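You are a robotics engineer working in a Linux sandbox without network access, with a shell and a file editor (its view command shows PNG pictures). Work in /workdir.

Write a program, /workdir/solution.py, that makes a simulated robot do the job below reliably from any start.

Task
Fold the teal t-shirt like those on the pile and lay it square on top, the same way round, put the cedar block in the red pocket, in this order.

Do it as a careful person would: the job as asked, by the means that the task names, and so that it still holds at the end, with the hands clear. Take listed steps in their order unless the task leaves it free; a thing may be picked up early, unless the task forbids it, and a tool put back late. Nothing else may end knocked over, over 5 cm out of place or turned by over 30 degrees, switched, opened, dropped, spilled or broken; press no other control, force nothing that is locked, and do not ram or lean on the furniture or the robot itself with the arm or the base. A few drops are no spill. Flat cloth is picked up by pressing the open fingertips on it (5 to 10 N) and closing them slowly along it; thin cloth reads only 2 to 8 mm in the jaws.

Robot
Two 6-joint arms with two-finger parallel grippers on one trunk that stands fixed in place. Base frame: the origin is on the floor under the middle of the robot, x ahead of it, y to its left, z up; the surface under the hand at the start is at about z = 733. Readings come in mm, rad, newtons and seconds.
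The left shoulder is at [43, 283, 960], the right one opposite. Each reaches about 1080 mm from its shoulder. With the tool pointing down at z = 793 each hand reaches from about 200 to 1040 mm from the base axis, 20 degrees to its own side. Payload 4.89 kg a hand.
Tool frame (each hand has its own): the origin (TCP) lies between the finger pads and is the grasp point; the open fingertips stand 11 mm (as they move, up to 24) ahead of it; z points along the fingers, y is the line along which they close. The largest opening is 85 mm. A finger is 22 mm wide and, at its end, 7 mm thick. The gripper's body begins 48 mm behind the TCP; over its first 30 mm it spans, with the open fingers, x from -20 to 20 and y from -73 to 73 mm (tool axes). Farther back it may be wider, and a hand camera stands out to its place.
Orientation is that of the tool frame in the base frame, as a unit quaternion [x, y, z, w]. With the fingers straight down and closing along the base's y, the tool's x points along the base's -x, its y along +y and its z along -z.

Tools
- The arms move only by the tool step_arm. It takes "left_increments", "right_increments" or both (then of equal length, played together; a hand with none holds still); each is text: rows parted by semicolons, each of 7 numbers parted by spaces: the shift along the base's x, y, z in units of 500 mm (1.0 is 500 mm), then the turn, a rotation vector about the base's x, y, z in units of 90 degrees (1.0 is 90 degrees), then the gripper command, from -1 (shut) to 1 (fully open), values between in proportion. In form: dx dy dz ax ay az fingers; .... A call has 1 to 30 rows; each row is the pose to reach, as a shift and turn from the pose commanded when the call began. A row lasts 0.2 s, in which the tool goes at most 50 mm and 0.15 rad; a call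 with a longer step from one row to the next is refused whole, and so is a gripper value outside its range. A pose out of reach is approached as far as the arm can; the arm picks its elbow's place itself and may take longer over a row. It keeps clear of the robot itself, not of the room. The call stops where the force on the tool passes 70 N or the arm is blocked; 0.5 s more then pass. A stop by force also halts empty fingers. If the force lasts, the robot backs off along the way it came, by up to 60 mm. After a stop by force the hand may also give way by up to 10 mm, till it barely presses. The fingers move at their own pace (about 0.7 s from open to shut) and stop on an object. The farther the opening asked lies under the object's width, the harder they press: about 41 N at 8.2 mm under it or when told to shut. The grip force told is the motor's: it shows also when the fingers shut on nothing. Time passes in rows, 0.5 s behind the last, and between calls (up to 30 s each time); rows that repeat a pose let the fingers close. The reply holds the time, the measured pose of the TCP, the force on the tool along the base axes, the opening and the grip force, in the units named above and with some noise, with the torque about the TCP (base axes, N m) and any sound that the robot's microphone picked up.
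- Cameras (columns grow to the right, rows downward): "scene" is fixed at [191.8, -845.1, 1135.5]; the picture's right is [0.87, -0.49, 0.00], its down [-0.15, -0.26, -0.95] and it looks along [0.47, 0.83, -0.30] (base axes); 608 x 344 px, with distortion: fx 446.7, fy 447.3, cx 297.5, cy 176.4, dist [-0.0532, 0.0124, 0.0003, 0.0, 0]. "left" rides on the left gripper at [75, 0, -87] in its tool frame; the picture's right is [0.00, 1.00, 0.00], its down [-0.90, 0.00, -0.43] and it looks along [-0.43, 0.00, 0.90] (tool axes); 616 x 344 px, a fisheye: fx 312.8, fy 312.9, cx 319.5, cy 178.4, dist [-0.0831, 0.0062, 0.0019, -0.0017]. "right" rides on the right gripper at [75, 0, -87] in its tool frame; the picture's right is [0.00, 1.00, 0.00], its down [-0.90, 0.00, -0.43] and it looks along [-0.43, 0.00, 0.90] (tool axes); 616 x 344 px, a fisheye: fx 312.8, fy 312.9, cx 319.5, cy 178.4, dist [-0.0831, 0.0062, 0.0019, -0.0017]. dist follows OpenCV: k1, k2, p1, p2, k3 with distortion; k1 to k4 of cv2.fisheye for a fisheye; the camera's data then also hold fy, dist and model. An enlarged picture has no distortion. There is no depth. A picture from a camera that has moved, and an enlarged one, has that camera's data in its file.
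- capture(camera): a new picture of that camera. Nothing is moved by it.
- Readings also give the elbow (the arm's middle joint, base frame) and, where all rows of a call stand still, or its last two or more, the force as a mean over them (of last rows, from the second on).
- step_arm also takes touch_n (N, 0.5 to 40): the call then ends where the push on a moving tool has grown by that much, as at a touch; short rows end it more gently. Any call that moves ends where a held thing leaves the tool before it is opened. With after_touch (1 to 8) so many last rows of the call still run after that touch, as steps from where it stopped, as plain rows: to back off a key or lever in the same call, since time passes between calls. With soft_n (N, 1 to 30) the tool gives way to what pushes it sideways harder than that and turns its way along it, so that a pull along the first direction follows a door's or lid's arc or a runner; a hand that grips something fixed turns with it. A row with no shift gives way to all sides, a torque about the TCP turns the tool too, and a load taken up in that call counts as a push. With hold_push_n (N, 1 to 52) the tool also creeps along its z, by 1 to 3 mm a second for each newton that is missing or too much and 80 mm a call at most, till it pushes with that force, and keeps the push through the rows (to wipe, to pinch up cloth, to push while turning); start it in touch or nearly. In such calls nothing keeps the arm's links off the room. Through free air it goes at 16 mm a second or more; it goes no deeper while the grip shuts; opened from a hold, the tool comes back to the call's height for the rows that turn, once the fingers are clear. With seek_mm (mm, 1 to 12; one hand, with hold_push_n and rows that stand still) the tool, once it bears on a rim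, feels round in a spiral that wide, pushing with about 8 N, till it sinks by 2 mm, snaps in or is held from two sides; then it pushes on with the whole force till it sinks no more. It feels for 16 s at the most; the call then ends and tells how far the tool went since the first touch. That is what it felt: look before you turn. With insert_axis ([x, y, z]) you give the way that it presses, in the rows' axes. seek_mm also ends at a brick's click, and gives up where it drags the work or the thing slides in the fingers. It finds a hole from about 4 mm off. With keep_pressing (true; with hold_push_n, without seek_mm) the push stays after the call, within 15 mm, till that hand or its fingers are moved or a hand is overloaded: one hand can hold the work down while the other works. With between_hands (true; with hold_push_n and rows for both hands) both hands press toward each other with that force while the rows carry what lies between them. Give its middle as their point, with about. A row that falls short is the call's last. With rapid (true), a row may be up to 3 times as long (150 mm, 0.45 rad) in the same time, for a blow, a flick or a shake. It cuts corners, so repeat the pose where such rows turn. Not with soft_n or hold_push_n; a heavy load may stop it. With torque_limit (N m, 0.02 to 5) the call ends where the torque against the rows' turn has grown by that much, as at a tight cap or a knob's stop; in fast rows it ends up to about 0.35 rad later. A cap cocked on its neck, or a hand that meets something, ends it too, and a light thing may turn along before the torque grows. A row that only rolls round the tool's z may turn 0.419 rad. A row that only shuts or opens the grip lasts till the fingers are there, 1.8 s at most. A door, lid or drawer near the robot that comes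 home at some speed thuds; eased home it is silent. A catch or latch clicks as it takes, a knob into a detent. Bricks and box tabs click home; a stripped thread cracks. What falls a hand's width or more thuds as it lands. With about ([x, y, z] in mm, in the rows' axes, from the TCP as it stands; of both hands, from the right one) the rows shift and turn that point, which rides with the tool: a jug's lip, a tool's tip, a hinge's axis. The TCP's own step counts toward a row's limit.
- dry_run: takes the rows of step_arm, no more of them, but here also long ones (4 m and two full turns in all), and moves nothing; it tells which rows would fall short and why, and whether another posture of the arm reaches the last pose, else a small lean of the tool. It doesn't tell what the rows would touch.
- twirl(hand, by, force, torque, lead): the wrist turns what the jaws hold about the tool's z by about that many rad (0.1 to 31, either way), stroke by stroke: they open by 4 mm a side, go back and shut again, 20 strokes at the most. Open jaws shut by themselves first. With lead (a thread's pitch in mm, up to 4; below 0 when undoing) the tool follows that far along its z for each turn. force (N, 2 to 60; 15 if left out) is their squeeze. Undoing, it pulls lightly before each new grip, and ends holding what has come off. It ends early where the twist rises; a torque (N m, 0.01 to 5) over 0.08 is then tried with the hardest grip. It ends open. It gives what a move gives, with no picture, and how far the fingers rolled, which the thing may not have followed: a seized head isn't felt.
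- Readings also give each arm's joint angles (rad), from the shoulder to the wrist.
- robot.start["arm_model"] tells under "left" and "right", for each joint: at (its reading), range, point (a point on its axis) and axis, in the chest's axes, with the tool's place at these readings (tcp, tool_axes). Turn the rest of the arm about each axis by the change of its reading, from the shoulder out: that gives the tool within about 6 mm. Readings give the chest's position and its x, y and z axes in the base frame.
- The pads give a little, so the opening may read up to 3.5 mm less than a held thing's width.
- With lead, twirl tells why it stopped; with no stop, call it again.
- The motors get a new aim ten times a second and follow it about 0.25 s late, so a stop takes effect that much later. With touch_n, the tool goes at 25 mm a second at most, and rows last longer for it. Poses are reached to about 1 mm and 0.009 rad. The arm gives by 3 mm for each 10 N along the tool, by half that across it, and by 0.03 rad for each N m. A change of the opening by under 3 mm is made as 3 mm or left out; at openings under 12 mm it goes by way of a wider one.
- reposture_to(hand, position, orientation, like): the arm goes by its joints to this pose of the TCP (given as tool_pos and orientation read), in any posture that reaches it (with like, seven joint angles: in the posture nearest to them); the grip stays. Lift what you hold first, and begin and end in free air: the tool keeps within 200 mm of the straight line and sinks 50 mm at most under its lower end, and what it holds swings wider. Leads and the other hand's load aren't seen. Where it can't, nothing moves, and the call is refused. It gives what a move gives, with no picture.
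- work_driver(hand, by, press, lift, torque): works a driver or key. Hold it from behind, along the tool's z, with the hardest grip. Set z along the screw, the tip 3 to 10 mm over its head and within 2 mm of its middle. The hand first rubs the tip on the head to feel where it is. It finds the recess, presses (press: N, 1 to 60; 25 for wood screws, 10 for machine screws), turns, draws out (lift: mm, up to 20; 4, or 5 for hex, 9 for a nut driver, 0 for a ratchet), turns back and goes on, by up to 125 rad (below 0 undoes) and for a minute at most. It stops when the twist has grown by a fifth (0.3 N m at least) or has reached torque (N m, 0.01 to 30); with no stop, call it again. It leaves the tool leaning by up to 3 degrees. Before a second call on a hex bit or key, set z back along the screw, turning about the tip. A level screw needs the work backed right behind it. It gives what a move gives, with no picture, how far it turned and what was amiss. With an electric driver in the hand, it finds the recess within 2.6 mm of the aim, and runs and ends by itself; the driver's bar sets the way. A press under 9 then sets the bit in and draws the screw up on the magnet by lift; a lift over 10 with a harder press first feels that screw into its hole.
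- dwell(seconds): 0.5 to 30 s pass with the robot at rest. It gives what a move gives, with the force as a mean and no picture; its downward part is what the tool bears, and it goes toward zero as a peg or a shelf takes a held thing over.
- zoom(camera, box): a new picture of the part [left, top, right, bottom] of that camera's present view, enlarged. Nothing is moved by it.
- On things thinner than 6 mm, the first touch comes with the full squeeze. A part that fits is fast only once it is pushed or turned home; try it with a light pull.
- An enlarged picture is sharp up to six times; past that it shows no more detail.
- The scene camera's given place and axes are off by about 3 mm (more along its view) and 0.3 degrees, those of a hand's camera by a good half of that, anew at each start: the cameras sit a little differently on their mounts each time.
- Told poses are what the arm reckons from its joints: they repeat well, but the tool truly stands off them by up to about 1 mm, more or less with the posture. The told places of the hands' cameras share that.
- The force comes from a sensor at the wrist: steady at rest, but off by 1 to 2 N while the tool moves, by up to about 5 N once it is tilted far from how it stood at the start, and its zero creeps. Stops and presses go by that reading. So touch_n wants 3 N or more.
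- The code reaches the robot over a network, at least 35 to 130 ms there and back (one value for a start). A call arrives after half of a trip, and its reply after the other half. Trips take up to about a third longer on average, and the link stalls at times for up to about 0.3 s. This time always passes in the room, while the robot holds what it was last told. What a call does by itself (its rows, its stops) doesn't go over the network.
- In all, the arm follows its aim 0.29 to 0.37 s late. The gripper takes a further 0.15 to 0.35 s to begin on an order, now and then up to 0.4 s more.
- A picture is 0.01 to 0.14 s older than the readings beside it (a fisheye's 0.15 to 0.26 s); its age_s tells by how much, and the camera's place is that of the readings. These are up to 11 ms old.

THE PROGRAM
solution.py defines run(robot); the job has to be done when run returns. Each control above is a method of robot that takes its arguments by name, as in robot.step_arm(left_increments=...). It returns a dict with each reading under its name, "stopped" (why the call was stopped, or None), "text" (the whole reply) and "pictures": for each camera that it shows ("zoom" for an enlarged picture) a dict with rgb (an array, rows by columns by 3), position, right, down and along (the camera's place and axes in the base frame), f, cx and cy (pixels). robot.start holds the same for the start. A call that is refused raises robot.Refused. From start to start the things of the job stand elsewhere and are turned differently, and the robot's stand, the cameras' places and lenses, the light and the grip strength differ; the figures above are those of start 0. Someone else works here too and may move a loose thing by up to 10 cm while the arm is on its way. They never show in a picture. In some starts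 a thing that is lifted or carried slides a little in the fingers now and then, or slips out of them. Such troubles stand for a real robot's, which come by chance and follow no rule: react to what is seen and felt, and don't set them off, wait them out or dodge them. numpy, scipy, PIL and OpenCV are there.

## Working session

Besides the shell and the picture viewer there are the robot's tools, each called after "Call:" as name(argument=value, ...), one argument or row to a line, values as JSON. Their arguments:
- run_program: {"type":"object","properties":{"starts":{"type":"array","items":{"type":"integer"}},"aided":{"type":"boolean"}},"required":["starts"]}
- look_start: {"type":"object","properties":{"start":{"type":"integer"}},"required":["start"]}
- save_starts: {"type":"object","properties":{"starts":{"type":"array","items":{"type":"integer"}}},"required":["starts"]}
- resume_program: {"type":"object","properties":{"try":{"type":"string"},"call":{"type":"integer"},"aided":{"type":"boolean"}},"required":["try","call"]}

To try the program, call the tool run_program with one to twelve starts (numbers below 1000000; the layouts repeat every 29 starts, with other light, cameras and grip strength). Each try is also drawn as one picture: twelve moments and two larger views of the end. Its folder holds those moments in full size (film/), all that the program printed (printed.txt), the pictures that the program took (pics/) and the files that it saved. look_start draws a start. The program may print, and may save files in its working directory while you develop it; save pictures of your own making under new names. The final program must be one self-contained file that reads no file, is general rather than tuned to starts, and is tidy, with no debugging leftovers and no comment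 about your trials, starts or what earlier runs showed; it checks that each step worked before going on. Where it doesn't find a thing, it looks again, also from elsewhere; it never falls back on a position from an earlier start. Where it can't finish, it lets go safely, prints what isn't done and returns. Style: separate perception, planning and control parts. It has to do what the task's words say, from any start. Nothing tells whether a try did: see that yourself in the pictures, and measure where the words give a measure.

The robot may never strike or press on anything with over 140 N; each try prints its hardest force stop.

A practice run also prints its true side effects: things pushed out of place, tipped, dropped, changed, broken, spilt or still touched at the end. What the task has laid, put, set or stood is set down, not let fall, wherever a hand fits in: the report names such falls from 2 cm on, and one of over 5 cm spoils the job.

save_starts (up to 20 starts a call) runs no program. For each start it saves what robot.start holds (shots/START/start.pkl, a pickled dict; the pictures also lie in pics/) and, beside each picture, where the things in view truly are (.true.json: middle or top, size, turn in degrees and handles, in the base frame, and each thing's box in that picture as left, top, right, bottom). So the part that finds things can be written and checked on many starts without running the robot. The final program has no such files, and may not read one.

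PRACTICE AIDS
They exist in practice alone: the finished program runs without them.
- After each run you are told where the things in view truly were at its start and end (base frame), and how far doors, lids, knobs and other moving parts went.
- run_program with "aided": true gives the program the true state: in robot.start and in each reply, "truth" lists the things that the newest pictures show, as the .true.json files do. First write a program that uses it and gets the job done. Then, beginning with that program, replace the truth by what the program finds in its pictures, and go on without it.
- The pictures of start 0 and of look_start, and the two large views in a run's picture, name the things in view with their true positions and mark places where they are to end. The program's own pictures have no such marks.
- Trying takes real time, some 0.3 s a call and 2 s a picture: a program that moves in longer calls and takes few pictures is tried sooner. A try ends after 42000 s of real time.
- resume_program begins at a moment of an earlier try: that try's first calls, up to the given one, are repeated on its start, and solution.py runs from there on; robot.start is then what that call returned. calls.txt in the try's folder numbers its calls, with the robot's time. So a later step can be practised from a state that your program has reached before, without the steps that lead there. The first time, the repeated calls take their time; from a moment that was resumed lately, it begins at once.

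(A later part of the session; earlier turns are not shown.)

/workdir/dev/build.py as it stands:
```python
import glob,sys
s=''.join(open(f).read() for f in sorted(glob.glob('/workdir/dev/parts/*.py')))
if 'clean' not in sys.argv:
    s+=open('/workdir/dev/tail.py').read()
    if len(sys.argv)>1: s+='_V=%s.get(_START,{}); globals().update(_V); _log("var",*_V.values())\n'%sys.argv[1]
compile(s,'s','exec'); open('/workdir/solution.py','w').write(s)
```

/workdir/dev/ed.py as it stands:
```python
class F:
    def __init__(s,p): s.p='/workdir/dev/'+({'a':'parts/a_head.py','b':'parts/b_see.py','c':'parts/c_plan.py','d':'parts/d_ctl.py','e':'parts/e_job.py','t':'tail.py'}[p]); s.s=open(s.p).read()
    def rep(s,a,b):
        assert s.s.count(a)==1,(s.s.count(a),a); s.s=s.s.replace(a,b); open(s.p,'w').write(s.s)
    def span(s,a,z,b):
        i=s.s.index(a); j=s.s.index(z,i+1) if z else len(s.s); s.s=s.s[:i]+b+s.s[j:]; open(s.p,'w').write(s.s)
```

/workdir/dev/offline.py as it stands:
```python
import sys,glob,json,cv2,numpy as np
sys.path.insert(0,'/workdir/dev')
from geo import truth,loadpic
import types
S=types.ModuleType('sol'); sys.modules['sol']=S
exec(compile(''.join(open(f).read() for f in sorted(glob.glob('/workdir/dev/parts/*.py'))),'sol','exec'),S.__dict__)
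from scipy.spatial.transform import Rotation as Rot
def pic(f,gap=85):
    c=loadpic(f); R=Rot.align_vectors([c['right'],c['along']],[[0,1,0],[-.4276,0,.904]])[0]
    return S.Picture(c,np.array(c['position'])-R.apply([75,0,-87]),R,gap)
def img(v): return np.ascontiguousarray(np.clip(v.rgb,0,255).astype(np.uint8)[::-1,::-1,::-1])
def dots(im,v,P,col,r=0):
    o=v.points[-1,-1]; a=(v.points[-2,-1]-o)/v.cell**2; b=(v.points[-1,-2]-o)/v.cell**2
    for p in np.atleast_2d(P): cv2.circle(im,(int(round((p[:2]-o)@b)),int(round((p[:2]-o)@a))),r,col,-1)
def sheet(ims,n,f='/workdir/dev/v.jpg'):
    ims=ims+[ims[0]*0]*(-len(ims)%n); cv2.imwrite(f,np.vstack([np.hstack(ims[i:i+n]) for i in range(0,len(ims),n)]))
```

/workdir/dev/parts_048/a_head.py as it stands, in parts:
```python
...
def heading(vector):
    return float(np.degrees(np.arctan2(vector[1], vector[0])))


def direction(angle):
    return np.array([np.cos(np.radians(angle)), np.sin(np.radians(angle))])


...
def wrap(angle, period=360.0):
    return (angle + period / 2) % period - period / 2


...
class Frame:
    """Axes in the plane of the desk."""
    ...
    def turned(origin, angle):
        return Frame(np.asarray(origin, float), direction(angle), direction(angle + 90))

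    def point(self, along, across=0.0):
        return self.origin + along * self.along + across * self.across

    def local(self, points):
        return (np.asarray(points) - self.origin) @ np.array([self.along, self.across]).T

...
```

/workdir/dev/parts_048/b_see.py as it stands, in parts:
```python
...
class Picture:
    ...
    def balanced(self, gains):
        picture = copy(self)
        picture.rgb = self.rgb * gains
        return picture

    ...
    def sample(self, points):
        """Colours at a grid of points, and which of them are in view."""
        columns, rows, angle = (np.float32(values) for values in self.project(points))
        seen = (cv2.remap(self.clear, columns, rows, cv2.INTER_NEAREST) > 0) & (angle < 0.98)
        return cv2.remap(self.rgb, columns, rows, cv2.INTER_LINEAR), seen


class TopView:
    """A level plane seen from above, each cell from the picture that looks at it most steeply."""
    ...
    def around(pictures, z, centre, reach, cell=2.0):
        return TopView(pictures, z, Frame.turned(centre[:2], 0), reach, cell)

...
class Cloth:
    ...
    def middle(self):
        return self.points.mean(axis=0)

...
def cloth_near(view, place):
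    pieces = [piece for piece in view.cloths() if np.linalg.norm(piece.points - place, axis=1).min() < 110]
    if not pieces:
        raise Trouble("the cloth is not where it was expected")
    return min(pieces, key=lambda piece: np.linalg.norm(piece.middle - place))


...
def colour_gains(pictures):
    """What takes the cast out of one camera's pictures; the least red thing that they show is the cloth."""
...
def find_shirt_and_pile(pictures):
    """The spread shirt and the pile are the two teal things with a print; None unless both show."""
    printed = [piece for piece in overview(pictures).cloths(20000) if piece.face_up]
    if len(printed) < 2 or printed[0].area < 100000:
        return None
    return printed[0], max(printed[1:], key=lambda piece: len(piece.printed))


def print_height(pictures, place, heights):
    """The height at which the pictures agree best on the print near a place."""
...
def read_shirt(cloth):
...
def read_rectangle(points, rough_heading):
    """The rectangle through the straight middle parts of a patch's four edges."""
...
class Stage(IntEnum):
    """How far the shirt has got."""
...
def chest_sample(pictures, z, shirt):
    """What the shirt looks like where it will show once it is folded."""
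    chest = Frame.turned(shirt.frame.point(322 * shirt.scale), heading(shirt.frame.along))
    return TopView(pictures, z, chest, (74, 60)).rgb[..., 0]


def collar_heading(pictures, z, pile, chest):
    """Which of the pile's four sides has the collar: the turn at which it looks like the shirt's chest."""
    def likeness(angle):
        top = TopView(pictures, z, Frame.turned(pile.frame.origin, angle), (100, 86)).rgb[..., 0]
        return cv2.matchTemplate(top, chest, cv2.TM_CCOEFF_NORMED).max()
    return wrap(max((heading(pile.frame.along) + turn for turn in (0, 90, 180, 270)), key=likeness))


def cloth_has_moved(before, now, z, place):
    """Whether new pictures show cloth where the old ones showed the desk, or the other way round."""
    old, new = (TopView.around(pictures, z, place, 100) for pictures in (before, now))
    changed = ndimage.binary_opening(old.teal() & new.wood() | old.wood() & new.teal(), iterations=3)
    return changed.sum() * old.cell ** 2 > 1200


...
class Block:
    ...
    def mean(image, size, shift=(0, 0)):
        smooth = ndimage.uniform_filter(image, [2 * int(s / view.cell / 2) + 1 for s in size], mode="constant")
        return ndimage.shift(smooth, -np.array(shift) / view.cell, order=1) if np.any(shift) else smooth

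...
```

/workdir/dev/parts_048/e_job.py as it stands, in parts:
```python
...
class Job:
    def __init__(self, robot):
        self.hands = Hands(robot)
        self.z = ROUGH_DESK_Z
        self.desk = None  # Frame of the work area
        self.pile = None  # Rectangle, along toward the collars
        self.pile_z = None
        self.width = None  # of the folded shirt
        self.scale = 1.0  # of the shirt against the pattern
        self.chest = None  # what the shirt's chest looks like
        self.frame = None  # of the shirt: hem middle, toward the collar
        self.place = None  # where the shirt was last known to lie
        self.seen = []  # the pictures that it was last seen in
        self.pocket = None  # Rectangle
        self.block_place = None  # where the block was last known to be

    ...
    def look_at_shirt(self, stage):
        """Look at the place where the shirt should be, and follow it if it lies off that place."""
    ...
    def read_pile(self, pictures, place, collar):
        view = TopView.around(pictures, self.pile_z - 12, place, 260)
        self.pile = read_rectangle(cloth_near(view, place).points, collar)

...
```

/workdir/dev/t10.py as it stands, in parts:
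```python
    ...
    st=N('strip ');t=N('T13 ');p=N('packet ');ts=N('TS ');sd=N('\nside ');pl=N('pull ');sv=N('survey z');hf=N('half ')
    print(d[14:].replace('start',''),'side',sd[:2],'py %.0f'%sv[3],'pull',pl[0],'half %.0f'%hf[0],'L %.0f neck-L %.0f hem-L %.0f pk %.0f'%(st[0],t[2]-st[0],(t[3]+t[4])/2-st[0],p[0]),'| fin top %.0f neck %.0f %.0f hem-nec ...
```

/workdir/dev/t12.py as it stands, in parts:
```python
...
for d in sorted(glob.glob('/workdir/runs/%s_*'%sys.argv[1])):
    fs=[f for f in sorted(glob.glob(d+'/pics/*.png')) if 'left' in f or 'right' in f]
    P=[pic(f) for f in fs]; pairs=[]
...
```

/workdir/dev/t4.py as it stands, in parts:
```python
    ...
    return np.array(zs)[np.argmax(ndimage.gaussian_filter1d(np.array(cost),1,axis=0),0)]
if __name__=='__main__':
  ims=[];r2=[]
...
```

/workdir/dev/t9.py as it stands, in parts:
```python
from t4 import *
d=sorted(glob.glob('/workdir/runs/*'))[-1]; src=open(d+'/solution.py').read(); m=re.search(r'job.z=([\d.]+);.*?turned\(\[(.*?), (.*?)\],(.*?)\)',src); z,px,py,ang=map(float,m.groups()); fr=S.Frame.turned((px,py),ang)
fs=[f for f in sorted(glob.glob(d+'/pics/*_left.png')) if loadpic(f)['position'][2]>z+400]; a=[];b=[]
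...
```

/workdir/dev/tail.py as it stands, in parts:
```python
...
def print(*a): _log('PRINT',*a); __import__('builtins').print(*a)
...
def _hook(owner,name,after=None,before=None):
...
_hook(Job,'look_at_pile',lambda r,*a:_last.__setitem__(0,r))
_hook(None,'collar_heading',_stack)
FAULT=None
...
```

View /workdir/dev/v.jpg

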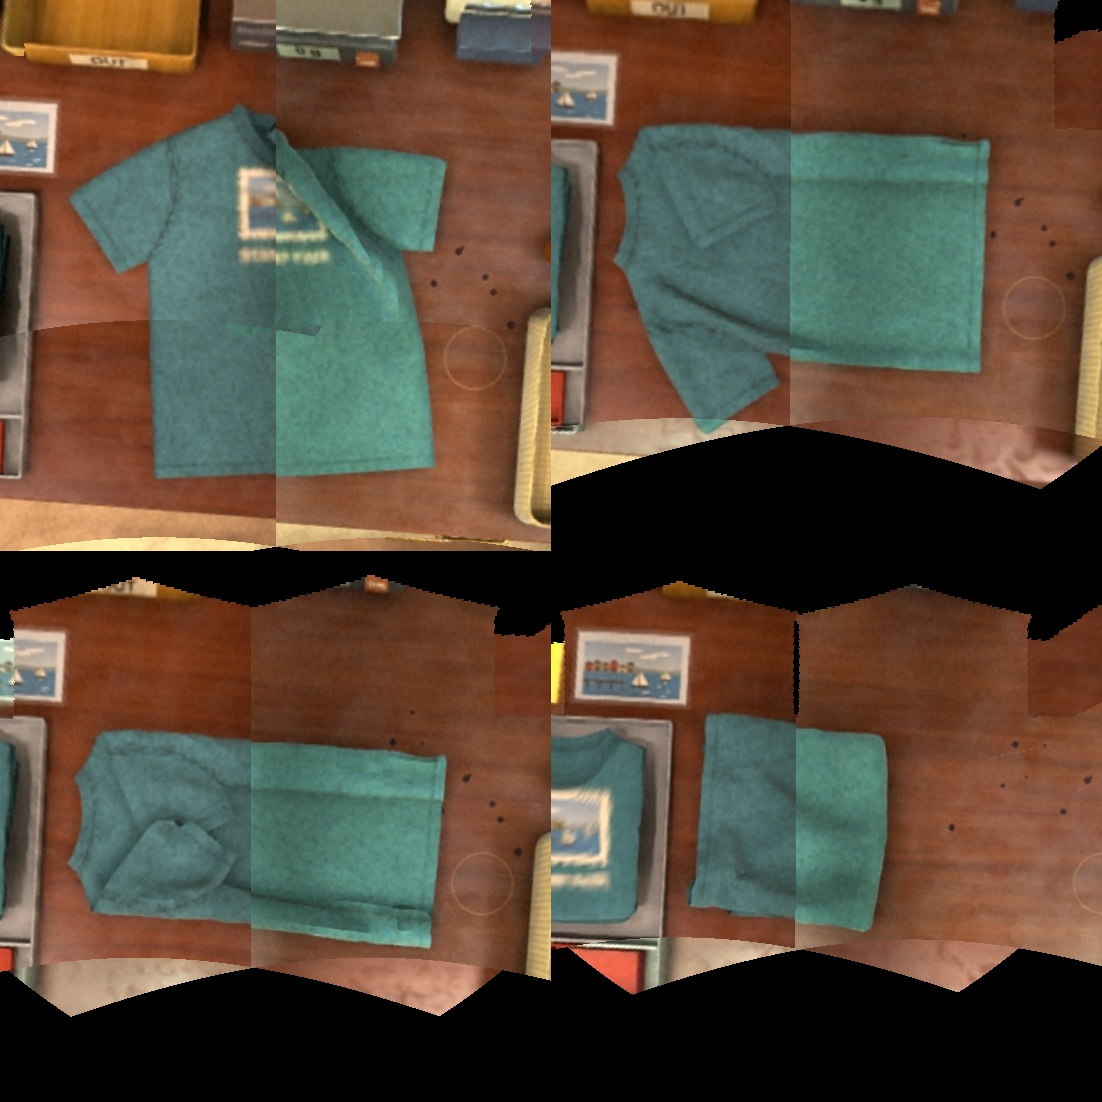

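```bash
cd /workdir/dev; cat > t21.py <<'E'
from offline import *
import re,pickle,os
from multiprocessing import Pool
def one(d):
  try:
    fs=[f for f in sorted(glob.glob(d+'/pics/*.png')) if ('left' in f or 'right' in f)][2:16]
    P=[pic(f) for f in fs]
    for k in range(len(fs)-1):
        if 'left' in fs[k] and 'left' in fs[k+1]: break
    g={h:S.colour_gains([p for p,f in zip(P[:k],fs) if h in f]) for h in S.HANDS}
    P=[p.balanced(g['left' if 'left' in f else 'right']) for p,f in zip(P,fs)]
    sh,pl=[c.middle for c in S.find_shirt_and_pile(P[:k])]
    a=P[k:k+2]; seen=P[k+2:k+6]
    pz=S.print_height(a,pl,np.arange(735,820,2.))+4; z=pz-43
    pile=S.read_rectangle(S.cloth_near(S.TopView.around(a,pz-12,pl,260),pl).points,0)
    shirt=S.read_shirt(S.cloth_near(S.TopView.around(seen,z+3,sh,400),sh))
    chest=S.chest_sample(seen,z+3,shirt)
    L=[cv2.matchTemplate(S.TopView(a,pz,S.Frame.turned(pile.frame.origin,S.heading(pile.frame.along)+t),(100,86)).rgb[...,0],chest,cv2.TM_CCOEFF_NORMED).max() for t in (0,90,180,270)]
    return d,L,pile.length,pile.width,shirt.rumpled
  except Exception as e: return d,None,repr(e)
if __name__=='__main__':
    ds=sorted(d for d in glob.glob('/workdir/runs/*') if d.split('/')[-1][:3] in sys.argv[1:])
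    for r in Pool(4).map(one,ds):
        n=int(r[0].split('start')[-1])
        if r[1] is None: print(r); continue
        print(r[0][14:],n%29,np.round(r[1],2),'%.0f %.0f'%r[2:4],{k:round(v) for k,v in r[4].items()})
E
nproc; ls /workdir/runs | cut -c1-3 | uniq -c | awk '{printf "%s:%s ",$2,$1}'; echo; python3 t21.py 048 040 029; ls /workdir/shots | wc -l
```

```text
2
002:1 004:1 005:1 006:4 007:8 008:6 009:1 010:8 011:6 012:10 013:6 014:12 015:8 016:1 017:1 018:1 019:12 020:1 021:1 022:12 023:12 024:1 025:1 026:1 027:12 028:12 029:12 040:12 041:1 042:1 043:1 044:1 045:1 046:1 047:1 048:12 
029_start290018 18 [0.89 0.6  0.6  0.53] 215 180 {1: 0, -1: 4}
029_start319020 20 [0.91 0.61 0.64 0.62] 218 182 {1: 179, -1: 0}
029_start585 5 [0.9  0.61 0.6  0.57] 217 180 {1: 4, -1: 0}
029_start587 7 [0.88 0.57 0.57 0.53] 218 181 {1: 8, -1: 0}
029_start589 9 [0.83 0.58 0.53 0.48] 216 180 {1: 0, -1: 1}
029_start591 11 [0.86 0.56 0.55 0.48] 217 180 {1: 0, -1: 5}
029_start592 12 [0.92 0.59 0.6  0.58] 215 182 {1: 1, -1: 63}
029_start594 14 [0.89 0.65 0.6  0.59] 217 182 {1: 0, -1: 0}
('/workdir/runs/029_start595', None, "Trouble('the cloth is not where it was expected')")
029_start596 16 [0.91 0.59 0.62 0.62] 216 180 {1: 114, -1: 0}
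029_start597 17 [0.87 0.55 0.59 0.61] 218 182 {1: 2, -1: 0}
029_start599 19 [0.9  0.59 0.6  0.63] 217 180 {1: 0, -1: 0}
040_start2005 4 [0.84 0.64 0.6  0.64] 218 182 {1: 37, -1: 7}
040_start2017 16 [0.87 0.68 0.61 0.55] 217 182 {1: 122, -1: 0}
040_start2042 12 [0.92 0.6  0.62 0.64] 215 181 {1: 0, -1: 35}
040_start2072 13 [0.91 0.56 0.6  0.62] 215 180 {1: 1, -1: 92}
040_start2076 17 [0.79 0.44 0.54 0.59] 217 182 {1: 0, -1: 9}
040_start2079 20 [0.86 0.67 0.58 0.55] 214 179 {1: 180, -1: 0}
040_start2111 23 [0.89 0.6  0.62 0.59] 218 182 {1: 3, -1: 0}
040_start2130 13 [0.88 0.66 0.61 0.55] 216 181 {1: 15, -1: 83}
040_start2164 18 [0.84 0.63 0.58 0.52] 215 179 {1: 5, -1: 0}
040_start2172 26 [0.79 0.5  0.48 0.49] 218 182 {1: 132, -1: 3}
040_start2182 7 [0.91 0.64 0.61 0.64] 219 181 {1: 0, -1: 0}
040_start595 15 [0.9  0.63 0.61 0.58] 219 183 {1: 0, -1: 1}
048_start4350 0 [0.9  0.56 0.61 0.58] 217 181 {1: 2, -1: 36}
048_start4351 1 [0.9  0.56 0.6  0.57] 218 182 {1: 1, -1: 5}
048_start4352 2 [0.64 0.49 0.54 0.53] 217 181 {1: 114, -1: 23}
048_start4353 3 [0.9  0.65 0.61 0.58] 216 180 {1: 0, -1: 0}
048_start4355 5 [0.86 0.63 0.63 0.51] 216 179 {1: 0, -1: 4}
048_start4356 6 [0.89 0.58 0.59 0.54] 214 180 {1: 170, -1: 0}
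048_start4358 8 [0.54 0.47 0.45 0.55] 217 181 {1: 15, -1: 366}
048_start4359 9 [0.86 0.63 0.6  0.67] 217 182 {1: 1, -1: 0}
048_start4360 10 [0.87 0.47 0.56 0.61] 217 182 {1: 5, -1: 0}
048_start4361 11 [0.9  0.64 0.61 0.58] 219 183 {1: 4, -1: 0}
048_start4364 14 [0.9  0.62 0.61 0.58] 216 182 {1: 0, -1: 0}
048_start4369 19 [0.89 0.55 0.59 0.63] 216 181 {1: 0, -1: 0}
229
```

```bash
cd /workdir/dev; cat > t22.py <<'E'
from offline import *
import re,pickle,os
from multiprocessing import Pool
def one(d):
  try:
    fs=[f for f in sorted(glob.glob(d+'/pics/*.png')) if ('left' in f or 'right' in f)][2:18]
    P=[pic(f) for f in fs]
    for k in range(len(fs)-1):
        if 'left' in fs[k] and 'left' in fs[k+1]: break
    g={h:S.colour_gains([p for p,f in zip(P[:k],fs) if h in f]) for h in S.HANDS}
    P=[p.balanced(g['left' if 'left' in f else 'right']) for p,f in zip(P,fs)]
    sh,pl=[c.middle for c in S.find_shirt_and_pile(P[:k])]
    a=P[k:k+2]; seen=P[k+2:k+6]
    pz=S.print_height(a,pl,np.arange(735,820,2.))+4; z=pz-43
    pile=S.read_rectangle(S.cloth_near(S.TopView.around(a,pz-12,pl,260),pl).points,0)
    shirt=S.read_shirt(S.cloth_near(S.TopView.around(seen,z+3,sh,400),sh))
    fr=S.Frame.turned(shirt.frame.point(322*shirt.scale),S.heading(shirt.frame.along))
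    chest=S.TopView(seen,z+3,fr,(130,100)).rgb
    tops=[S.TopView(a,pz,S.Frame.turned(pile.frame.origin,S.heading(pile.frame.along)+t),(130,110)).rgb for t in (0,90,180,270)]
    return dict(d=d[14:],chest=chest,tops=tops,pile=(pile.length,pile.width),rumpled=shirt.rumpled,flip=float(fr.across@shirt.frame.across))
  except Exception as e: return None
if __name__=='__main__':
    ds=sorted(d for d in glob.glob('/workdir/runs/*'))
    R=[r for r in Pool(2).map(one,ds) if r]
    print(len(ds),len(R)); pickle.dump(R,open('chests.pkl','wb'))
E
time python3 t22.py; python3 - <<'E'
import json,glob
f=sorted(glob.glob('/workdir/shots/2000/pics/*.true.json')+glob.glob('/workdir/shots/2000/*.true.json'))
print(f); t=json.load(open(f[-1])); t=t if isinstance(t,list) else t.get('things',t)
print([x for x in t if x['name']=='teal t-shirt'])
E
```

```text
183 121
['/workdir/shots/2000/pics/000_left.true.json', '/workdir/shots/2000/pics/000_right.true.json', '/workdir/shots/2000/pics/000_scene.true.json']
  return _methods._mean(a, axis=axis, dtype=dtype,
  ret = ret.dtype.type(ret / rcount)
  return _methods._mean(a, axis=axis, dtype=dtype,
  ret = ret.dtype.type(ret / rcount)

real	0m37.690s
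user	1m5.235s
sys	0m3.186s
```

```bash
cd /workdir/dev; cat > t23.py <<'E'
import pickle,cv2,numpy as np
R=pickle.load(open('chests.pkl','rb'))
def crop(a,al,ac):  # mm ranges
    h,w=a.shape[0]//2,a.shape[1]//2
    return np.ascontiguousarray(a[h+al[0]//2:h+al[1]//2+1,w+ac[0]//2:w+ac[1]//2+1])
def red(a): return a[...,0]
def hp(a,s=3):
    r=np.log(a[...,0]+5); return r-cv2.GaussianBlur(r,(0,0),s)
def m(t,c): return cv2.matchTemplate(t,c,cv2.TM_CCOEFF_NORMED).max()
def whole(r,f): return [m(crop(f(t),(-100,100),(-86,86)),crop(f(r['chest']),(-74,74),(-60,60))) for t in r['tops']]
def halves(r,f,red_=max,w=60):
    return [red_([m(crop(f(t),(-100,100),(a-16,b+16)),crop(f(r['chest']),(-74,74),(a,b))) for a,b in ((-w,0),(0,w))]) for t in r['tops']]
def quarters(r,f):
    out=[]
    for t in r['tops']:
        s=[m(crop(f(t),(p-24,q+24),(a-16,b+16)),crop(f(r['chest']),(p,q),(a,b))) for a,b in ((-60,0),(0,60)) for p,q in ((-74,0),(0,74))]
        out.append(np.mean(s))
    return out
for name,g in dict(whole=lambda r:whole(r,red),wholehp=lambda r:whole(r,hp),half=lambda r:halves(r,red),halfhp=lambda r:halves(r,hp),halfsum=lambda r:halves(r,red,np.mean),q=lambda r:quarters(r,red),qhp=lambda r:quarters(r,hp)).items():
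    L=np.array([g(r) for r in R]); m4=L[:,0]-L[:,1:].max(1); m2=L[:,0]-L[:,2]; o=np.argsort(m4)[:6]
    print(name,'med %.2f'%np.median(m4),[(R[k]['d'].replace('start',''),'%.2f/%.2f'%(m4[k],m2[k])) for k in o])
L=np.array([whole(r,red) for r in R]); o=np.argsort(L[:,0]-L[:,1:].max(1))[:7]
ims=[np.vstack([cv2.resize(np.clip(a*1.3,0,255).astype(np.uint8)[::-1,::-1,::-1],(180,230)) for a in (R[k]['chest'],R[k]['tops'][0])]) for k in o]
cv2.imwrite('v.jpg',np.hstack(ims))
E
python3 t23.py; python3 - <<'E'
import json,glob
L=[]
for d in glob.glob('/workdir/shots/*'):
    for f in glob.glob(d+'/pics/*.true.json'):
        t=json.load(open(f)); t=t if isinstance(t,list) else t.get('things',t)
        s=[x for x in t if x['name']=='teal t-shirt']
        if s: s=s[0]; L.append((s['lies_open'],-(s['top_z']-min(c[2] for c in s['own_corners'])),int(d.split('/')[-1]))); break
L.sort(); print(len(L),[(a,-b,n,n%29) for a,b,n in L[:40]])
print(sorted([(n,a,-b) for a,b,n in L if n%29==8]))
E
```

```text
whole med 0.27 [('048_4358', '-0.01/0.09'), ('019_124', '0.00/0.09'), ('023_327', '0.03/0.12'), ('028_203008', '0.09/0.18'), ('048_4352', '0.10/0.10'), ('028_87002', '0.10/0.10')]
wholehp med 0.23 [('048_4352', '-0.01/-0.01'), ('023_321', '0.05/0.05'), ('028_87002', '0.05/0.05'), ('015_89', '0.09/0.09'), ('048_4358', '0.11/0.20'), ('028_261013', '0.15/0.18')]
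half med 0.19 [('023_321', '0.07/0.15'), ('028_87002', '0.08/0.08'), ('048_4352', '0.08/0.10'), ('019_124', '0.10/0.21'), ('015_89', '0.11/0.11'), ('048_4358', '0.11/0.20')]
halfhp med 0.20 [('048_4352', '0.10/0.10'), ('028_87002', '0.12/0.14'), ('015_89', '0.13/0.17'), ('023_321', '0.14/0.15'), ('028_58001', '0.14/0.24'), ('022_304', '0.15/0.24')]
halfsum med 0.20 [('023_321', '0.10/0.17'), ('019_124', '0.11/0.11'), ('028_87002', '0.12/0.17'), ('048_4358', '0.13/0.13'), ('023_327', '0.13/0.13'), ('028_203008', '0.13/0.17')]
q med 0.19 [('023_321', '0.05/0.13'), ('048_4352', '0.06/0.17'), ('028_87002', '0.08/0.13'), ('015_89', '0.11/0.17'), ('029_319020', '0.13/0.25'), ('014_78', '0.14/0.23')]
qhp med 0.14 [('023_321', '0.05/0.08'), ('028_87002', '0.07/0.12'), ('015_89', '0.08/0.12'), ('048_4352', '0.08/0.09'), ('014_62', '0.10/0.14'), ('013_29', '0.10/0.17')]
229 [(0.95, 42.0, 8, 8), (0.95, 42.0, 2038, 8), (0.95, 42.0, 2067, 8), (0.95, 42.0, 2125, 8), (0.95, 42.0, 2154, 8), (0.95, 42.0, 2183, 8), (0.96, 42.0, 2009, 8), (0.96, 42.0, 2096, 8), (0.96, 23.0, 20, 20), (0.96, 23.0, 2021, 20), (0.96, 23.0, 2050, 20), (0.96, 23.0, 2079, 20), (0.96, 23.0, 2108, 20), (0.96, 23.0, 2137, 20), (0.96, 23.0, 2166, 20), (0.96, 23.0, 2195, 20), (0.98, 28.0, 16, 16), (0.98, 28.0, 2017, 16), (0.98, 28.0, 2046, 16), (0.98, 28.0, 2075, 16), (0.98, 28.0, 2104, 16), (0.98, 28.0, 2133, 16), (0.98, 28.0, 2162, 16), (0.98, 28.0, 2191, 16), (0.99, 27.0, 22, 22), (0.99, 27.0, 2023, 22), (0.99, 27.0, 2052, 22), (0.99, 27.0, 2081, 22), (0.99, 27.0, 2110, 22), (0.99, 27.0, 2139, 22), (0.99, 27.0, 2168, 22), (0.99, 27.0, 2197, 22), (1.0, 32.0, 12, 12), (1.0, 32.0, 2013, 12), (1.0, 32.0, 2042, 12), (1.0, 32.0, 2071, 12), (1.0, 32.0, 2100, 12), (1.0, 32.0, 2129, 12), (1.0, 32.0, 2158, 12), (1.0, 32.0, 2187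, 12)]
[(8, 0.95, 42.0), (2009, 0.96, 42.0), (2038, 0.95, 42.0), (2067, 0.95, 42.0), (2096, 0.96, 42.0), (2125, 0.95, 42.0), (2154, 0.95, 42.0), (2183, 0.95, 42.0)]
```

View /workdir/dev/v.jpg

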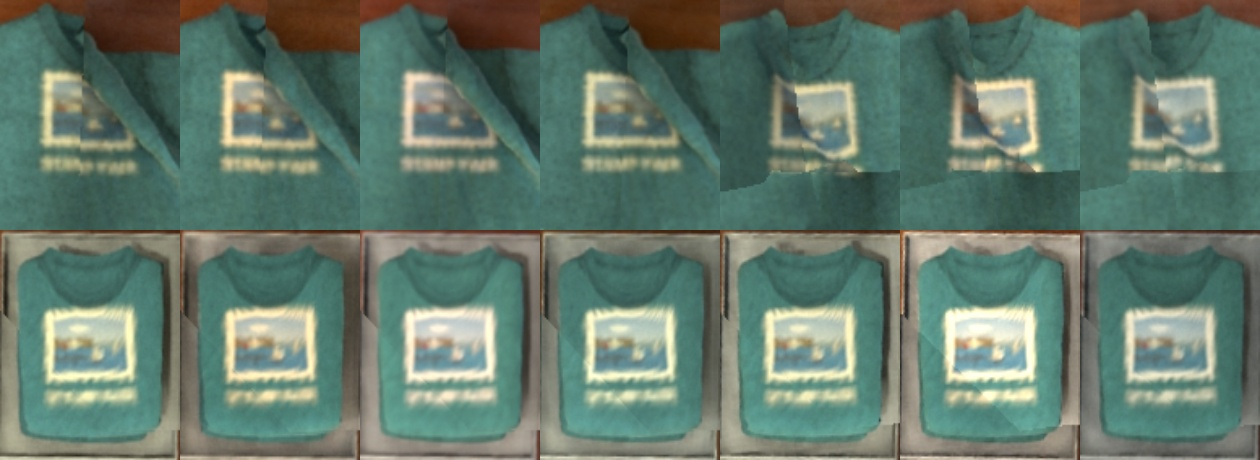

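```bash
cd /workdir/dev; cat > t24.py <<'E'
import pickle,cv2,numpy as np
R=pickle.load(open('chests.pkl','rb'))
def crop(a,al,ac):
    h,w=a.shape[0]//2,a.shape[1]//2
    return a[h+int(al[0])//2:h+int(al[1])//2+1,w+int(ac[0])//2:w+int(ac[1])//2+1]
def neck(r,a=42,b=16,n=28,s=(56,74)):
    out=[]
    for k,t in enumerate(r['tops']):
        L=r['pile'][k%2]/2; g=np.log(t[...,1]+3); band=(L-a,L-b)
        out.append(np.mean([np.median(crop(g,band,x)) for x in (s,(-s[1],-s[0]))])-np.median(crop(g,band,(-n,n))))
    return out
for kw in ({},dict(a=50,b=25),dict(a=50,b=20,n=30,s=(54,70)),dict(a=36,b=10),dict(a=52,b=32,n=24,s=(52,72))):
    L=np.array([neck(r,**kw) for r in R]); m4=L[:,0]-L[:,1:].max(1); m2=L[:,0]-L[:,2]; o=np.argsort(m4)[:4]
    print(kw,L.mean(0).round(3),L.std(0).round(3),'min2 %.2f'%m2.min(),[(R[k]['d'].replace('start',''),'%.2f/%.2f'%(m4[k],m2[k])) for k in o])
E
python3 t24.py
```

```text
{} [ 0.088 -0.052  0.031 -0.021] [0.01  0.019 0.023 0.017] min2 -0.01 [('028_87002', '-0.01/-0.01'), ('029_587', '0.01/0.01'), ('029_599', '0.01/0.01'), ('028_145004', '0.02/0.02')]
{'a': 50, 'b': 25} [ 0.101 -0.287 -0.045 -0.315] [0.013 0.026 0.029 0.02 ] min2 0.10 [('027_415', '0.10/0.10'), ('048_4360', '0.10/0.10'), ('029_599', '0.10/0.10'), ('028_203008', '0.11/0.11')]
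{'a': 50, 'b': 20, 'n': 30, 's': (54, 70)} [ 0.104 -0.13  -0.001 -0.16 ] [0.012 0.024 0.023 0.025] min2 0.07 [('013_32', '0.07/0.07'), ('015_103', '0.07/0.07'), ('048_4360', '0.07/0.07'), ('048_4358', '0.07/0.07')]
{'a': 36, 'b': 10} [ 0.065 -0.031  0.049 -0.008] [0.011 0.018 0.026 0.013] min2 -0.05 [('028_87002', '-0.05/-0.05'), ('027_423', '-0.05/-0.05'), ('028_145004', '-0.05/-0.05'), ('014_77', '-0.05/-0.05')]
{'a': 52, 'b': 32, 'n': 24, 's': (52, 72)} [ 0.127 -0.334 -0.184 -0.309] [0.018 0.03  0.047 0.016] min2 0.23 [('029_599', '0.23/0.23'), ('014_77', '0.24/0.24'), ('027_421', '0.24/0.24'), ('028_203008', '0.25/0.25')]
```

```bash
cd /workdir/dev; python3 - <<'E'
from ed import F
f=F('b')
f.span('def chest_sample(','def cloth_has_moved(','''def collar_heading(pictures, z, pile):
    """Which of the pile's four sides has the collar: there alone, the middle is darker than the cloth beside it."""
    def neck_shade(turn):
        frame = Frame.turned(pile.frame.origin, heading(pile.frame.along) + turn)
        edge = (pile.width if turn % 180 else pile.length) / 2
        view = TopView(pictures, z, replace(frame, origin=frame.point(edge - 42)), (10, 72))
        green, aside = view.rgb[..., 1], frame.local(view.points)[..., 1]
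        return np.sqrt(np.median(green[aside > 51]) * np.median(green[aside < -51])) / np.median(green[abs(aside) < 25])
    return wrap(heading(pile.frame.along) + max((0, 90, 180, 270), key=neck_shade))


''')
f=F('e')
f.rep("        self.chest = None  # what the shirt's chest looks like\n","")
f.rep('''        shirt = read_shirt(self.look_at_shirt(Stage.SPREAD))
        self.chest = chest_sample(self.seen, self.z + 3, shirt)
        self.read_pile(over_pile, pile_place, collar_heading(over_pile, self.pile_z, self.pile, self.chest))
''','''        self.read_pile(over_pile, pile_place, collar_heading(over_pile, self.pile_z, self.pile))
        shirt = read_shirt(self.look_at_shirt(Stage.SPREAD))
''')
f.rep("collar_heading(pictures, top_z, self.pile, self.chest)","collar_heading(pictures, top_z, self.pile)")
E
cat > t25.py <<'E'
from offline import *
from multiprocessing import Pool
from dataclasses import replace
def shades(pictures,z,pile):
    out=[]
    for turn in (0,90,180,270):
        frame = S.Frame.turned(pile.frame.origin, S.heading(pile.frame.along) + turn)
        edge = (pile.width if turn % 180 else pile.length) / 2
        view = S.TopView(pictures, z, replace(frame, origin=frame.point(edge - 42)), (10, 72))
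        green, aside = view.rgb[..., 1], frame.local(view.points)[..., 1]
        out.append(np.log(np.sqrt(np.median(green[aside > 51]) * np.median(green[aside < -51])) / np.median(green[abs(aside) < 25])))
    return out
def one(d):
  try:
    fs=[f for f in sorted(glob.glob(d+'/pics/*.png')) if 'left' in f or 'right' in f]
    P=[pic(f) for f in fs]; pairs=[]
    g=S.colour_gains([p for p,f in zip(P[2:6],fs[2:6]) if 'left' in f]); P=[p.balanced(g) for p in P]
    for k in range(len(fs)-1):
        if 'left' in fs[k] and 'left' in fs[k+1]:
            dd=P[k+1].position-P[k].position
            if -125<dd[1]<-70 and -20<dd[0]<110 and abs(dd[2])<50 and P[k].position[2]>1100: pairs.append(P[k:k+2])
    if len(pairs)<3: return
    a,b=pairs[0],pairs[-1]
    pl=a[0].position[:2]+(142,-30)
    c=S.cloth_near(S.TopView.around(a,770,pl,260),pl); pl=c.middle
    pz=S.print_height(a,pl,np.arange(735,820,2.))+4
    pile=S.read_rectangle(S.cloth_near(S.TopView.around(a,pz-12,pl,260),pl).points,0)
    tz=S.print_height(b,pl,pz+np.arange(-14,60,2.))
    return d[14:],shades(a,pz,pile),shades(b,tz,pile),S.wrap(S.collar_heading(a,pz,pile)-S.heading(pile.frame.along))
  except Exception as e: print(d,repr(e))
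R=[r for r in Pool(2).map(one,sorted(glob.glob('/workdir/runs/0[1-9]*'))) if r]
print(len(R),max(abs(r[3]) for r in R))
for k in (1,2):
    L=np.array([r[k] for r in R]); m=L[:,0]-L[:,1:].max(1); print(L.mean(0).round(2),L.std(0).round(2),[(R[i][0],'%.2f'%m[i]) for i in np.argsort(m)[:8]])
E
python3 t25.py 2>&1 | tail; awk 'length>120' parts/*.py
```

```text
/workdir/runs/016_start115 IndexError('index -1 is out of bounds for axis 0 with size 0')
/workdir/runs/041_start2079 IndexError('index -1 is out of bounds for axis 0 with size 0')
/workdir/runs/042_start2079 IndexError('index -1 is out of bounds for axis 0 with size 0')
/workdir/runs/044_start2079 IndexError('index -1 is out of bounds for axis 0 with size 0')
/workdir/runs/045_start2079 IndexError('index -1 is out of bounds for axis 0 with size 0')
/workdir/runs/046_start2079 IndexError('index -1 is out of bounds for axis 0 with size 0')
/workdir/runs/047_start2079 IndexError('index -1 is out of bounds for axis 0 with size 0')
113 0.0
[ 0.13 -0.34 -0.15 -0.32] [0.03 0.03 0.04 0.02] [('048_start4360', '0.22'), ('015_start103', '0.22'), ('027_start421', '0.22'), ('019_start134', '0.22'), ('022_start301', '0.22'), ('022_start142', '0.22'), ('040_start2182', '0.23'), ('027_start423', '0.23')]
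[ 0.09 -0.22 -0.17 -0.27] [0.09 0.15 0.1  0.14] [('015_start89', '-0.17'), ('040_start2130', '-0.16'), ('013_start30', '-0.15'), ('048_start4353', '-0.14'), ('019_start123', '-0.06'), ('013_start29', '-0.06'), ('048_start4364', '-0.03'), ('019_start129', '-0.01')]
```

```bash
cd /workdir/dev; python3 - <<'E'
from ed import F
f=F('b')
f.rep('''def cloth_has_moved(''','''def print_sample(pictures, z, pile):
    return TopView(pictures, z, pile.frame, (74, 60)).rgb[..., 0]


def print_turn(pictures, z, pile, sample):
    """By how many degrees, in quarter turns, the print on top of the pile is turned against a sample."""
    def likeness(turn):
        top = TopView(pictures, z, Frame.turned(pile.frame.origin, heading(pile.frame.along) + turn), (100, 86))
        return cv2.matchTemplate(top.rgb[..., 0], sample, cv2.TM_CCOEFF_NORMED).max()
    return max((0, 90, 180, 270), key=likeness)


def cloth_has_moved(''')
f=F('e')
f.rep("        self.pile_z = None\n","        self.pile_z = None\n        self.pile_print = None  # what the top of the pile looks like\n")
f.rep('''        shirt = read_shirt(self.look_at_shirt(Stage.SPREAD))
''','''        self.pile_print = print_sample(over_pile, self.pile_z, self.pile)
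        shirt = read_shirt(self.look_at_shirt(Stage.SPREAD))
''')
f.rep('''        collar = collar_heading(pictures, top_z, self.pile)
        if not top.face_up or direction(collar) @ self.pile.frame.along < 0.7:''','''        if not top.face_up or print_turn(pictures, top_z, self.pile, self.pile_print) != 0:''')
f=F('t')
f.rep("_hook(None,'collar_heading',_stack)","_hook(None,'print_turn',_stack)")
s=open('t25.py').read()
s=s.replace("shades(b,tz,pile)","[cv2.matchTemplate(S.TopView(b,tz,S.Frame.turned(pile.frame.origin,S.heading(pile.frame.along)+t),(100,86)).rgb[...,0],S.print_sample(a,pz,pile),cv2.TM_CCOEFF_NORMED).max() for t in (0,90,180,270)]").replace("-S.heading(pile.frame.along))\n","-S.heading(pile.frame.along))+S.print_turn(b,tz,pile,S.print_sample(a,pz,pile))\n")
open('t25.py','w').write(s)
E
python3 t25.py 2>&1 | tail -3; awk 'length>120' parts/*.py; python3 t12.py 048 >/dev/null
```

```text
113 270.0
[ 0.13 -0.34 -0.15 -0.32] [0.03 0.03 0.04 0.02] [('048_start4360', '0.22'), ('015_start103', '0.22'), ('027_start421', '0.22'), ('019_start134', '0.22'), ('022_start301', '0.22'), ('022_start142', '0.22'), ('040_start2182', '0.23'), ('027_start423', '0.23')]
[0.88 0.59 0.52 0.6 ] [0.09 0.08 0.11 0.06] [('015_start89', '-0.00'), ('015_start109', '-0.00'), ('015_start115', '0.01'), ('019_start129', '0.19'), ('019_start125', '0.19'), ('028_start29000', '0.20'), ('023_start123', '0.20'), ('029_start589', '0.21')]
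```

View /workdir/dev/v.jpg

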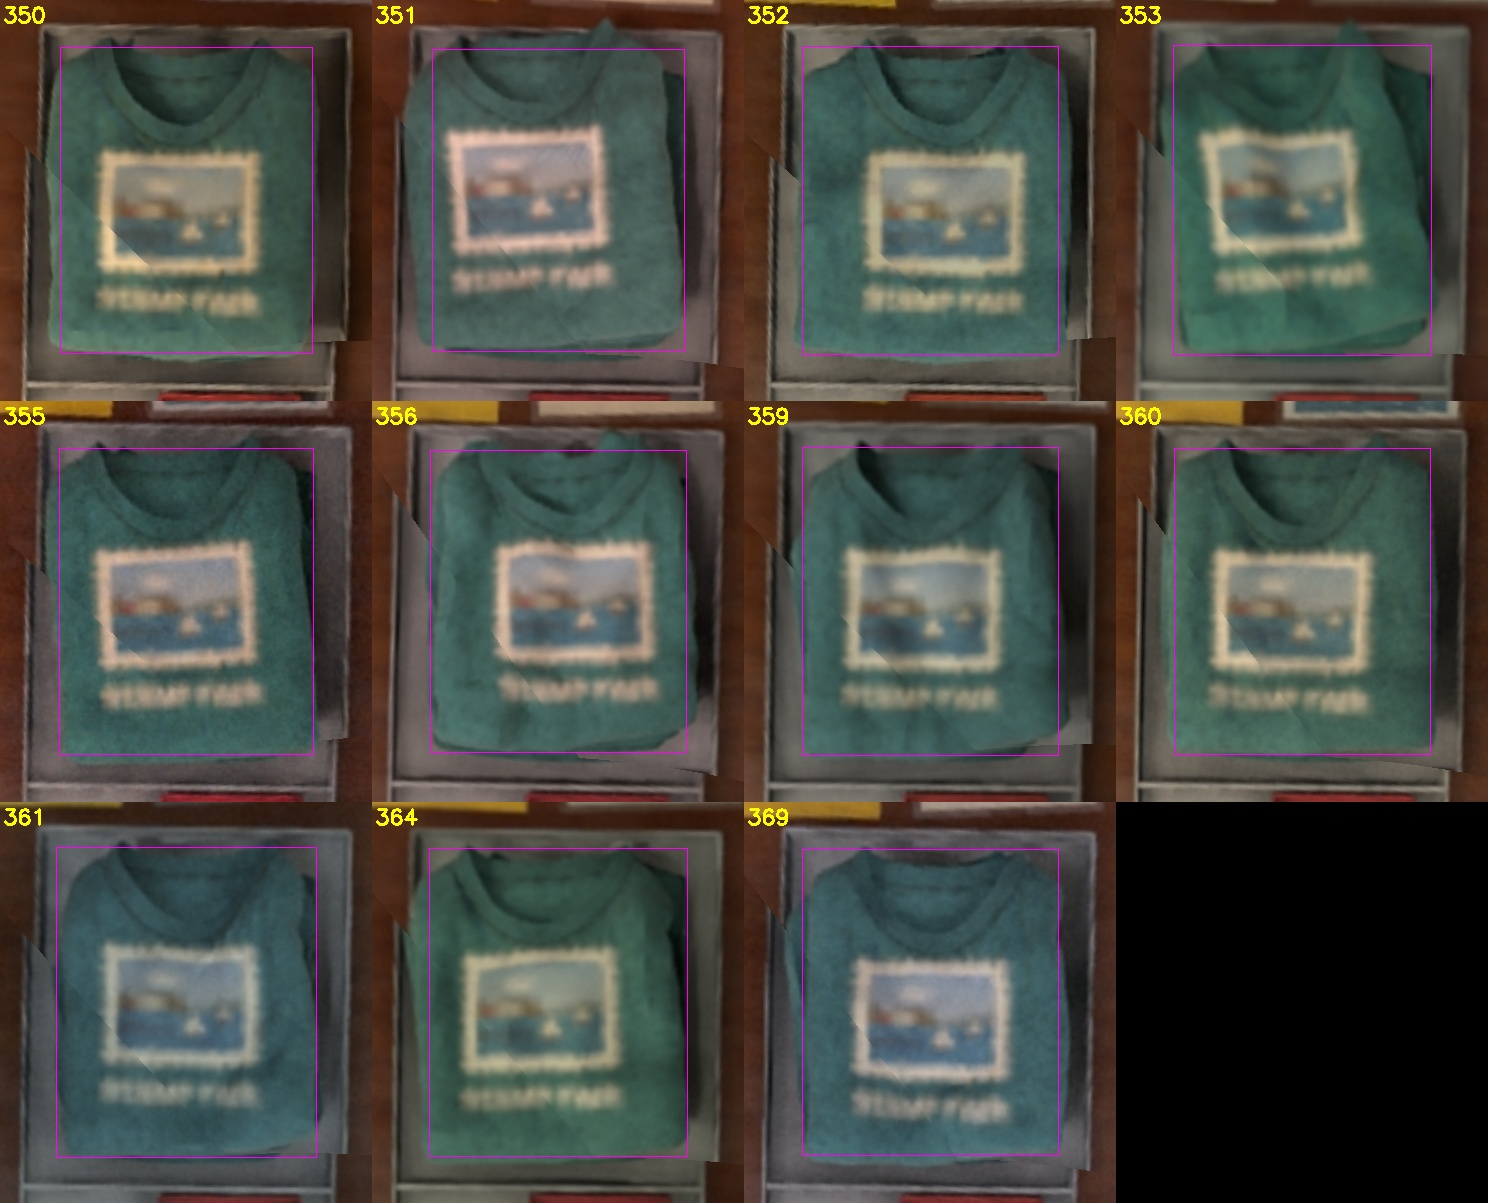

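```bash
cd /workdir/dev; cat > t26.py <<'E'
from offline import *
ims=[]
for d in sys.argv[1:]:
    d='/workdir/runs/'+d.replace('_','_start')
    fs=[f for f in sorted(glob.glob(d+'/pics/*.png')) if 'left' in f or 'right' in f]
    P=[pic(f) for f in fs]
    g={h:S.colour_gains([p for p,f in zip(P[2:6],fs[2:6]) if h in f]) for h in S.HANDS}
    P=[p.balanced(g['left' if 'left' in f else 'right']) for p,f in zip(P,fs)]
    pairs=[P[k:k+2] for k in range(2,len(fs)-1) if 'left' in fs[k] and 'right' in fs[k+1] and min(P[k].position[2],P[k+1].position[2])>1060 and 200<P[k].position[1]-P[k+1].position[1]<330]
    for pr,z in zip(pairs[-3:],(738,740,747)):
        c=(pr[0].position[:2]+pr[1].position[:2])/2+(90,0)
        cl=S.cloth_near(S.TopView.around(pr,z,c,400),c); print(d[-4:],np.round(cv2.minAreaRect(np.float32(cl.points))[1]),cl.middle.round())
        ims.append(np.clip(img(S.TopView.around(pr,z,cl.middle,(190,250),1.2))*1.5,0,255).astype(np.uint8))
sheet(ims,3)
E
python3 t26.py 048_4351 048_4353 048_4360
```

```text
4351 [347. 446.] [715.  82.]
4351 [191. 447.] [658.  69.]
4351 [194. 228.] [657. 182.]
4353 [330. 437.] [819.  34.]
4353 [430. 194.] [668.  24.]
4353 [196. 221.] [669. 144.]
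4360 [346. 450.] [770. 232.]
4360 [191. 450.] [645. 209.]
4360 [202. 230.] [641. 329.]
```

View /workdir/dev/v.jpg

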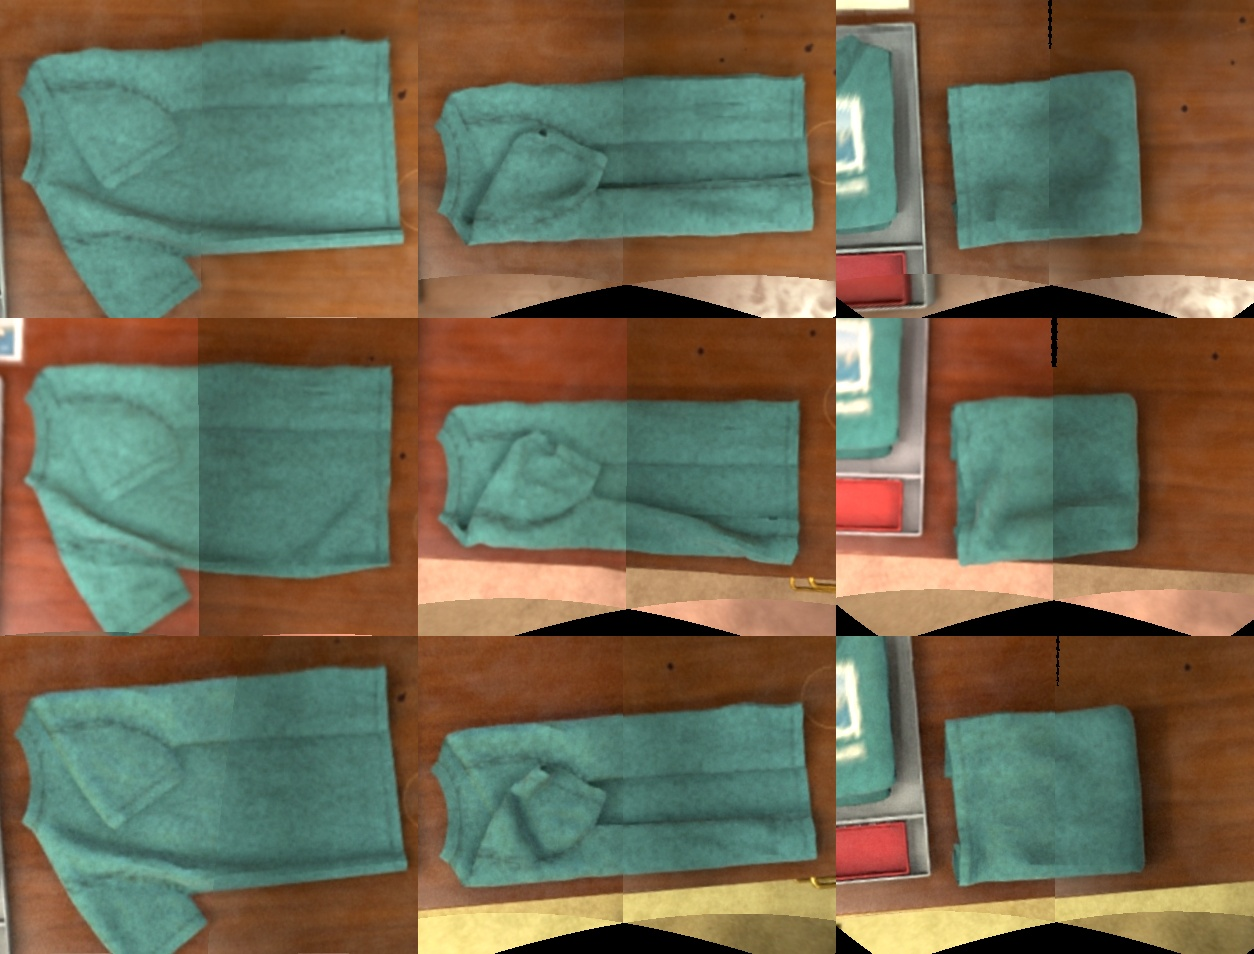

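```bash
cd /workdir; python3 dev/build.py clean; cp solution.py dev/solution_049.py; cp -r dev/parts dev/parts_049; diff solution.py dev/solution_048.py; md5sum solution.py
```

```text
403,423c403,414
< def collar_heading(pictures, z, pile):
<     """Which of the pile's four sides has the collar: there alone, the middle is darker than the cloth beside it."""
<     def neck_shade(turn):
<         frame = Frame.turned(pile.frame.origin, heading(pile.frame.along) + turn)
<         edge = (pile.width if turn % 180 else pile.length) / 2
<         view = TopView(pictures, z, replace(frame, origin=frame.point(edge - 42)), (10, 72))
<         green, aside = view.rgb[..., 1], frame.local(view.points)[..., 1]
<         return np.sqrt(np.median(green[aside > 51]) * np.median(green[aside < -51])) / np.median(green[abs(aside) < 25])
<     return wrap(heading(pile.frame.along) + max((0, 90, 180, 270), key=neck_shade))
< 
< 
< def print_sample(pictures, z, pile):
<     return TopView(pictures, z, pile.frame, (74, 60)).rgb[..., 0]
< 
< 
< def print_turn(pictures, z, pile, sample):
<     """By how many degrees, in quarter turns, the print on top of the pile is turned against a sample."""
<     def likeness(turn):
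<         top = TopView(pictures, z, Frame.turned(pile.frame.origin, heading(pile.frame.along) + turn), (100, 86))
<         return cv2.matchTemplate(top.rgb[..., 0], sample, cv2.TM_CCOEFF_NORMED).max()
<     return max((0, 90, 180, 270), key=likeness)
---
> def chest_sample(pictures, z, shirt):
>     """What the shirt looks like where it will show once it is folded."""
>     chest = Frame.turned(shirt.frame.point(322 * shirt.scale), heading(shirt.frame.along))
>     return TopView(pictures, z, chest, (74, 60)).rgb[..., 0]
> 
> 
> def collar_heading(pictures, z, pile, chest):
>     """Which of the pile's four sides has the collar: the turn at which it looks like the shirt's chest."""
>     def likeness(angle):
>         top = TopView(pictures, z, Frame.turned(pile.frame.origin, angle), (100, 86)).rgb[..., 0]
>         return cv2.matchTemplate(top, chest, cv2.TM_CCOEFF_NORMED).max()
>     return wrap(max((heading(pile.frame.along) + turn for turn in (0, 90, 180, 270)), key=likeness))
1004d994
<         self.pile_print = None  # what the top of the pile looks like
1006a997
>         self.chest = None  # what the shirt's chest looks like
1092,1093d1082
<         self.read_pile(over_pile, pile_place, collar_heading(over_pile, self.pile_z, self.pile))
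<         self.pile_print = print_sample(over_pile, self.pile_z, self.pile)
1094a1084,1085
>         self.chest = chest_sample(self.seen, self.z + 3, shirt)
>         self.read_pile(over_pile, pile_place, collar_heading(over_pile, self.pile_z, self.pile, self.chest))
1222c1213,1214
<         if not top.face_up or print_turn(pictures, top_z, self.pile, self.pile_print) != 0:
---
>         collar = collar_heading(pictures, top_z, self.pile, self.chest)
>         if not top.face_up or direction(collar) @ self.pile.frame.along < 0.7:
bda4d1f43848a96cdc44dc6722ee09ef  solution.py
```

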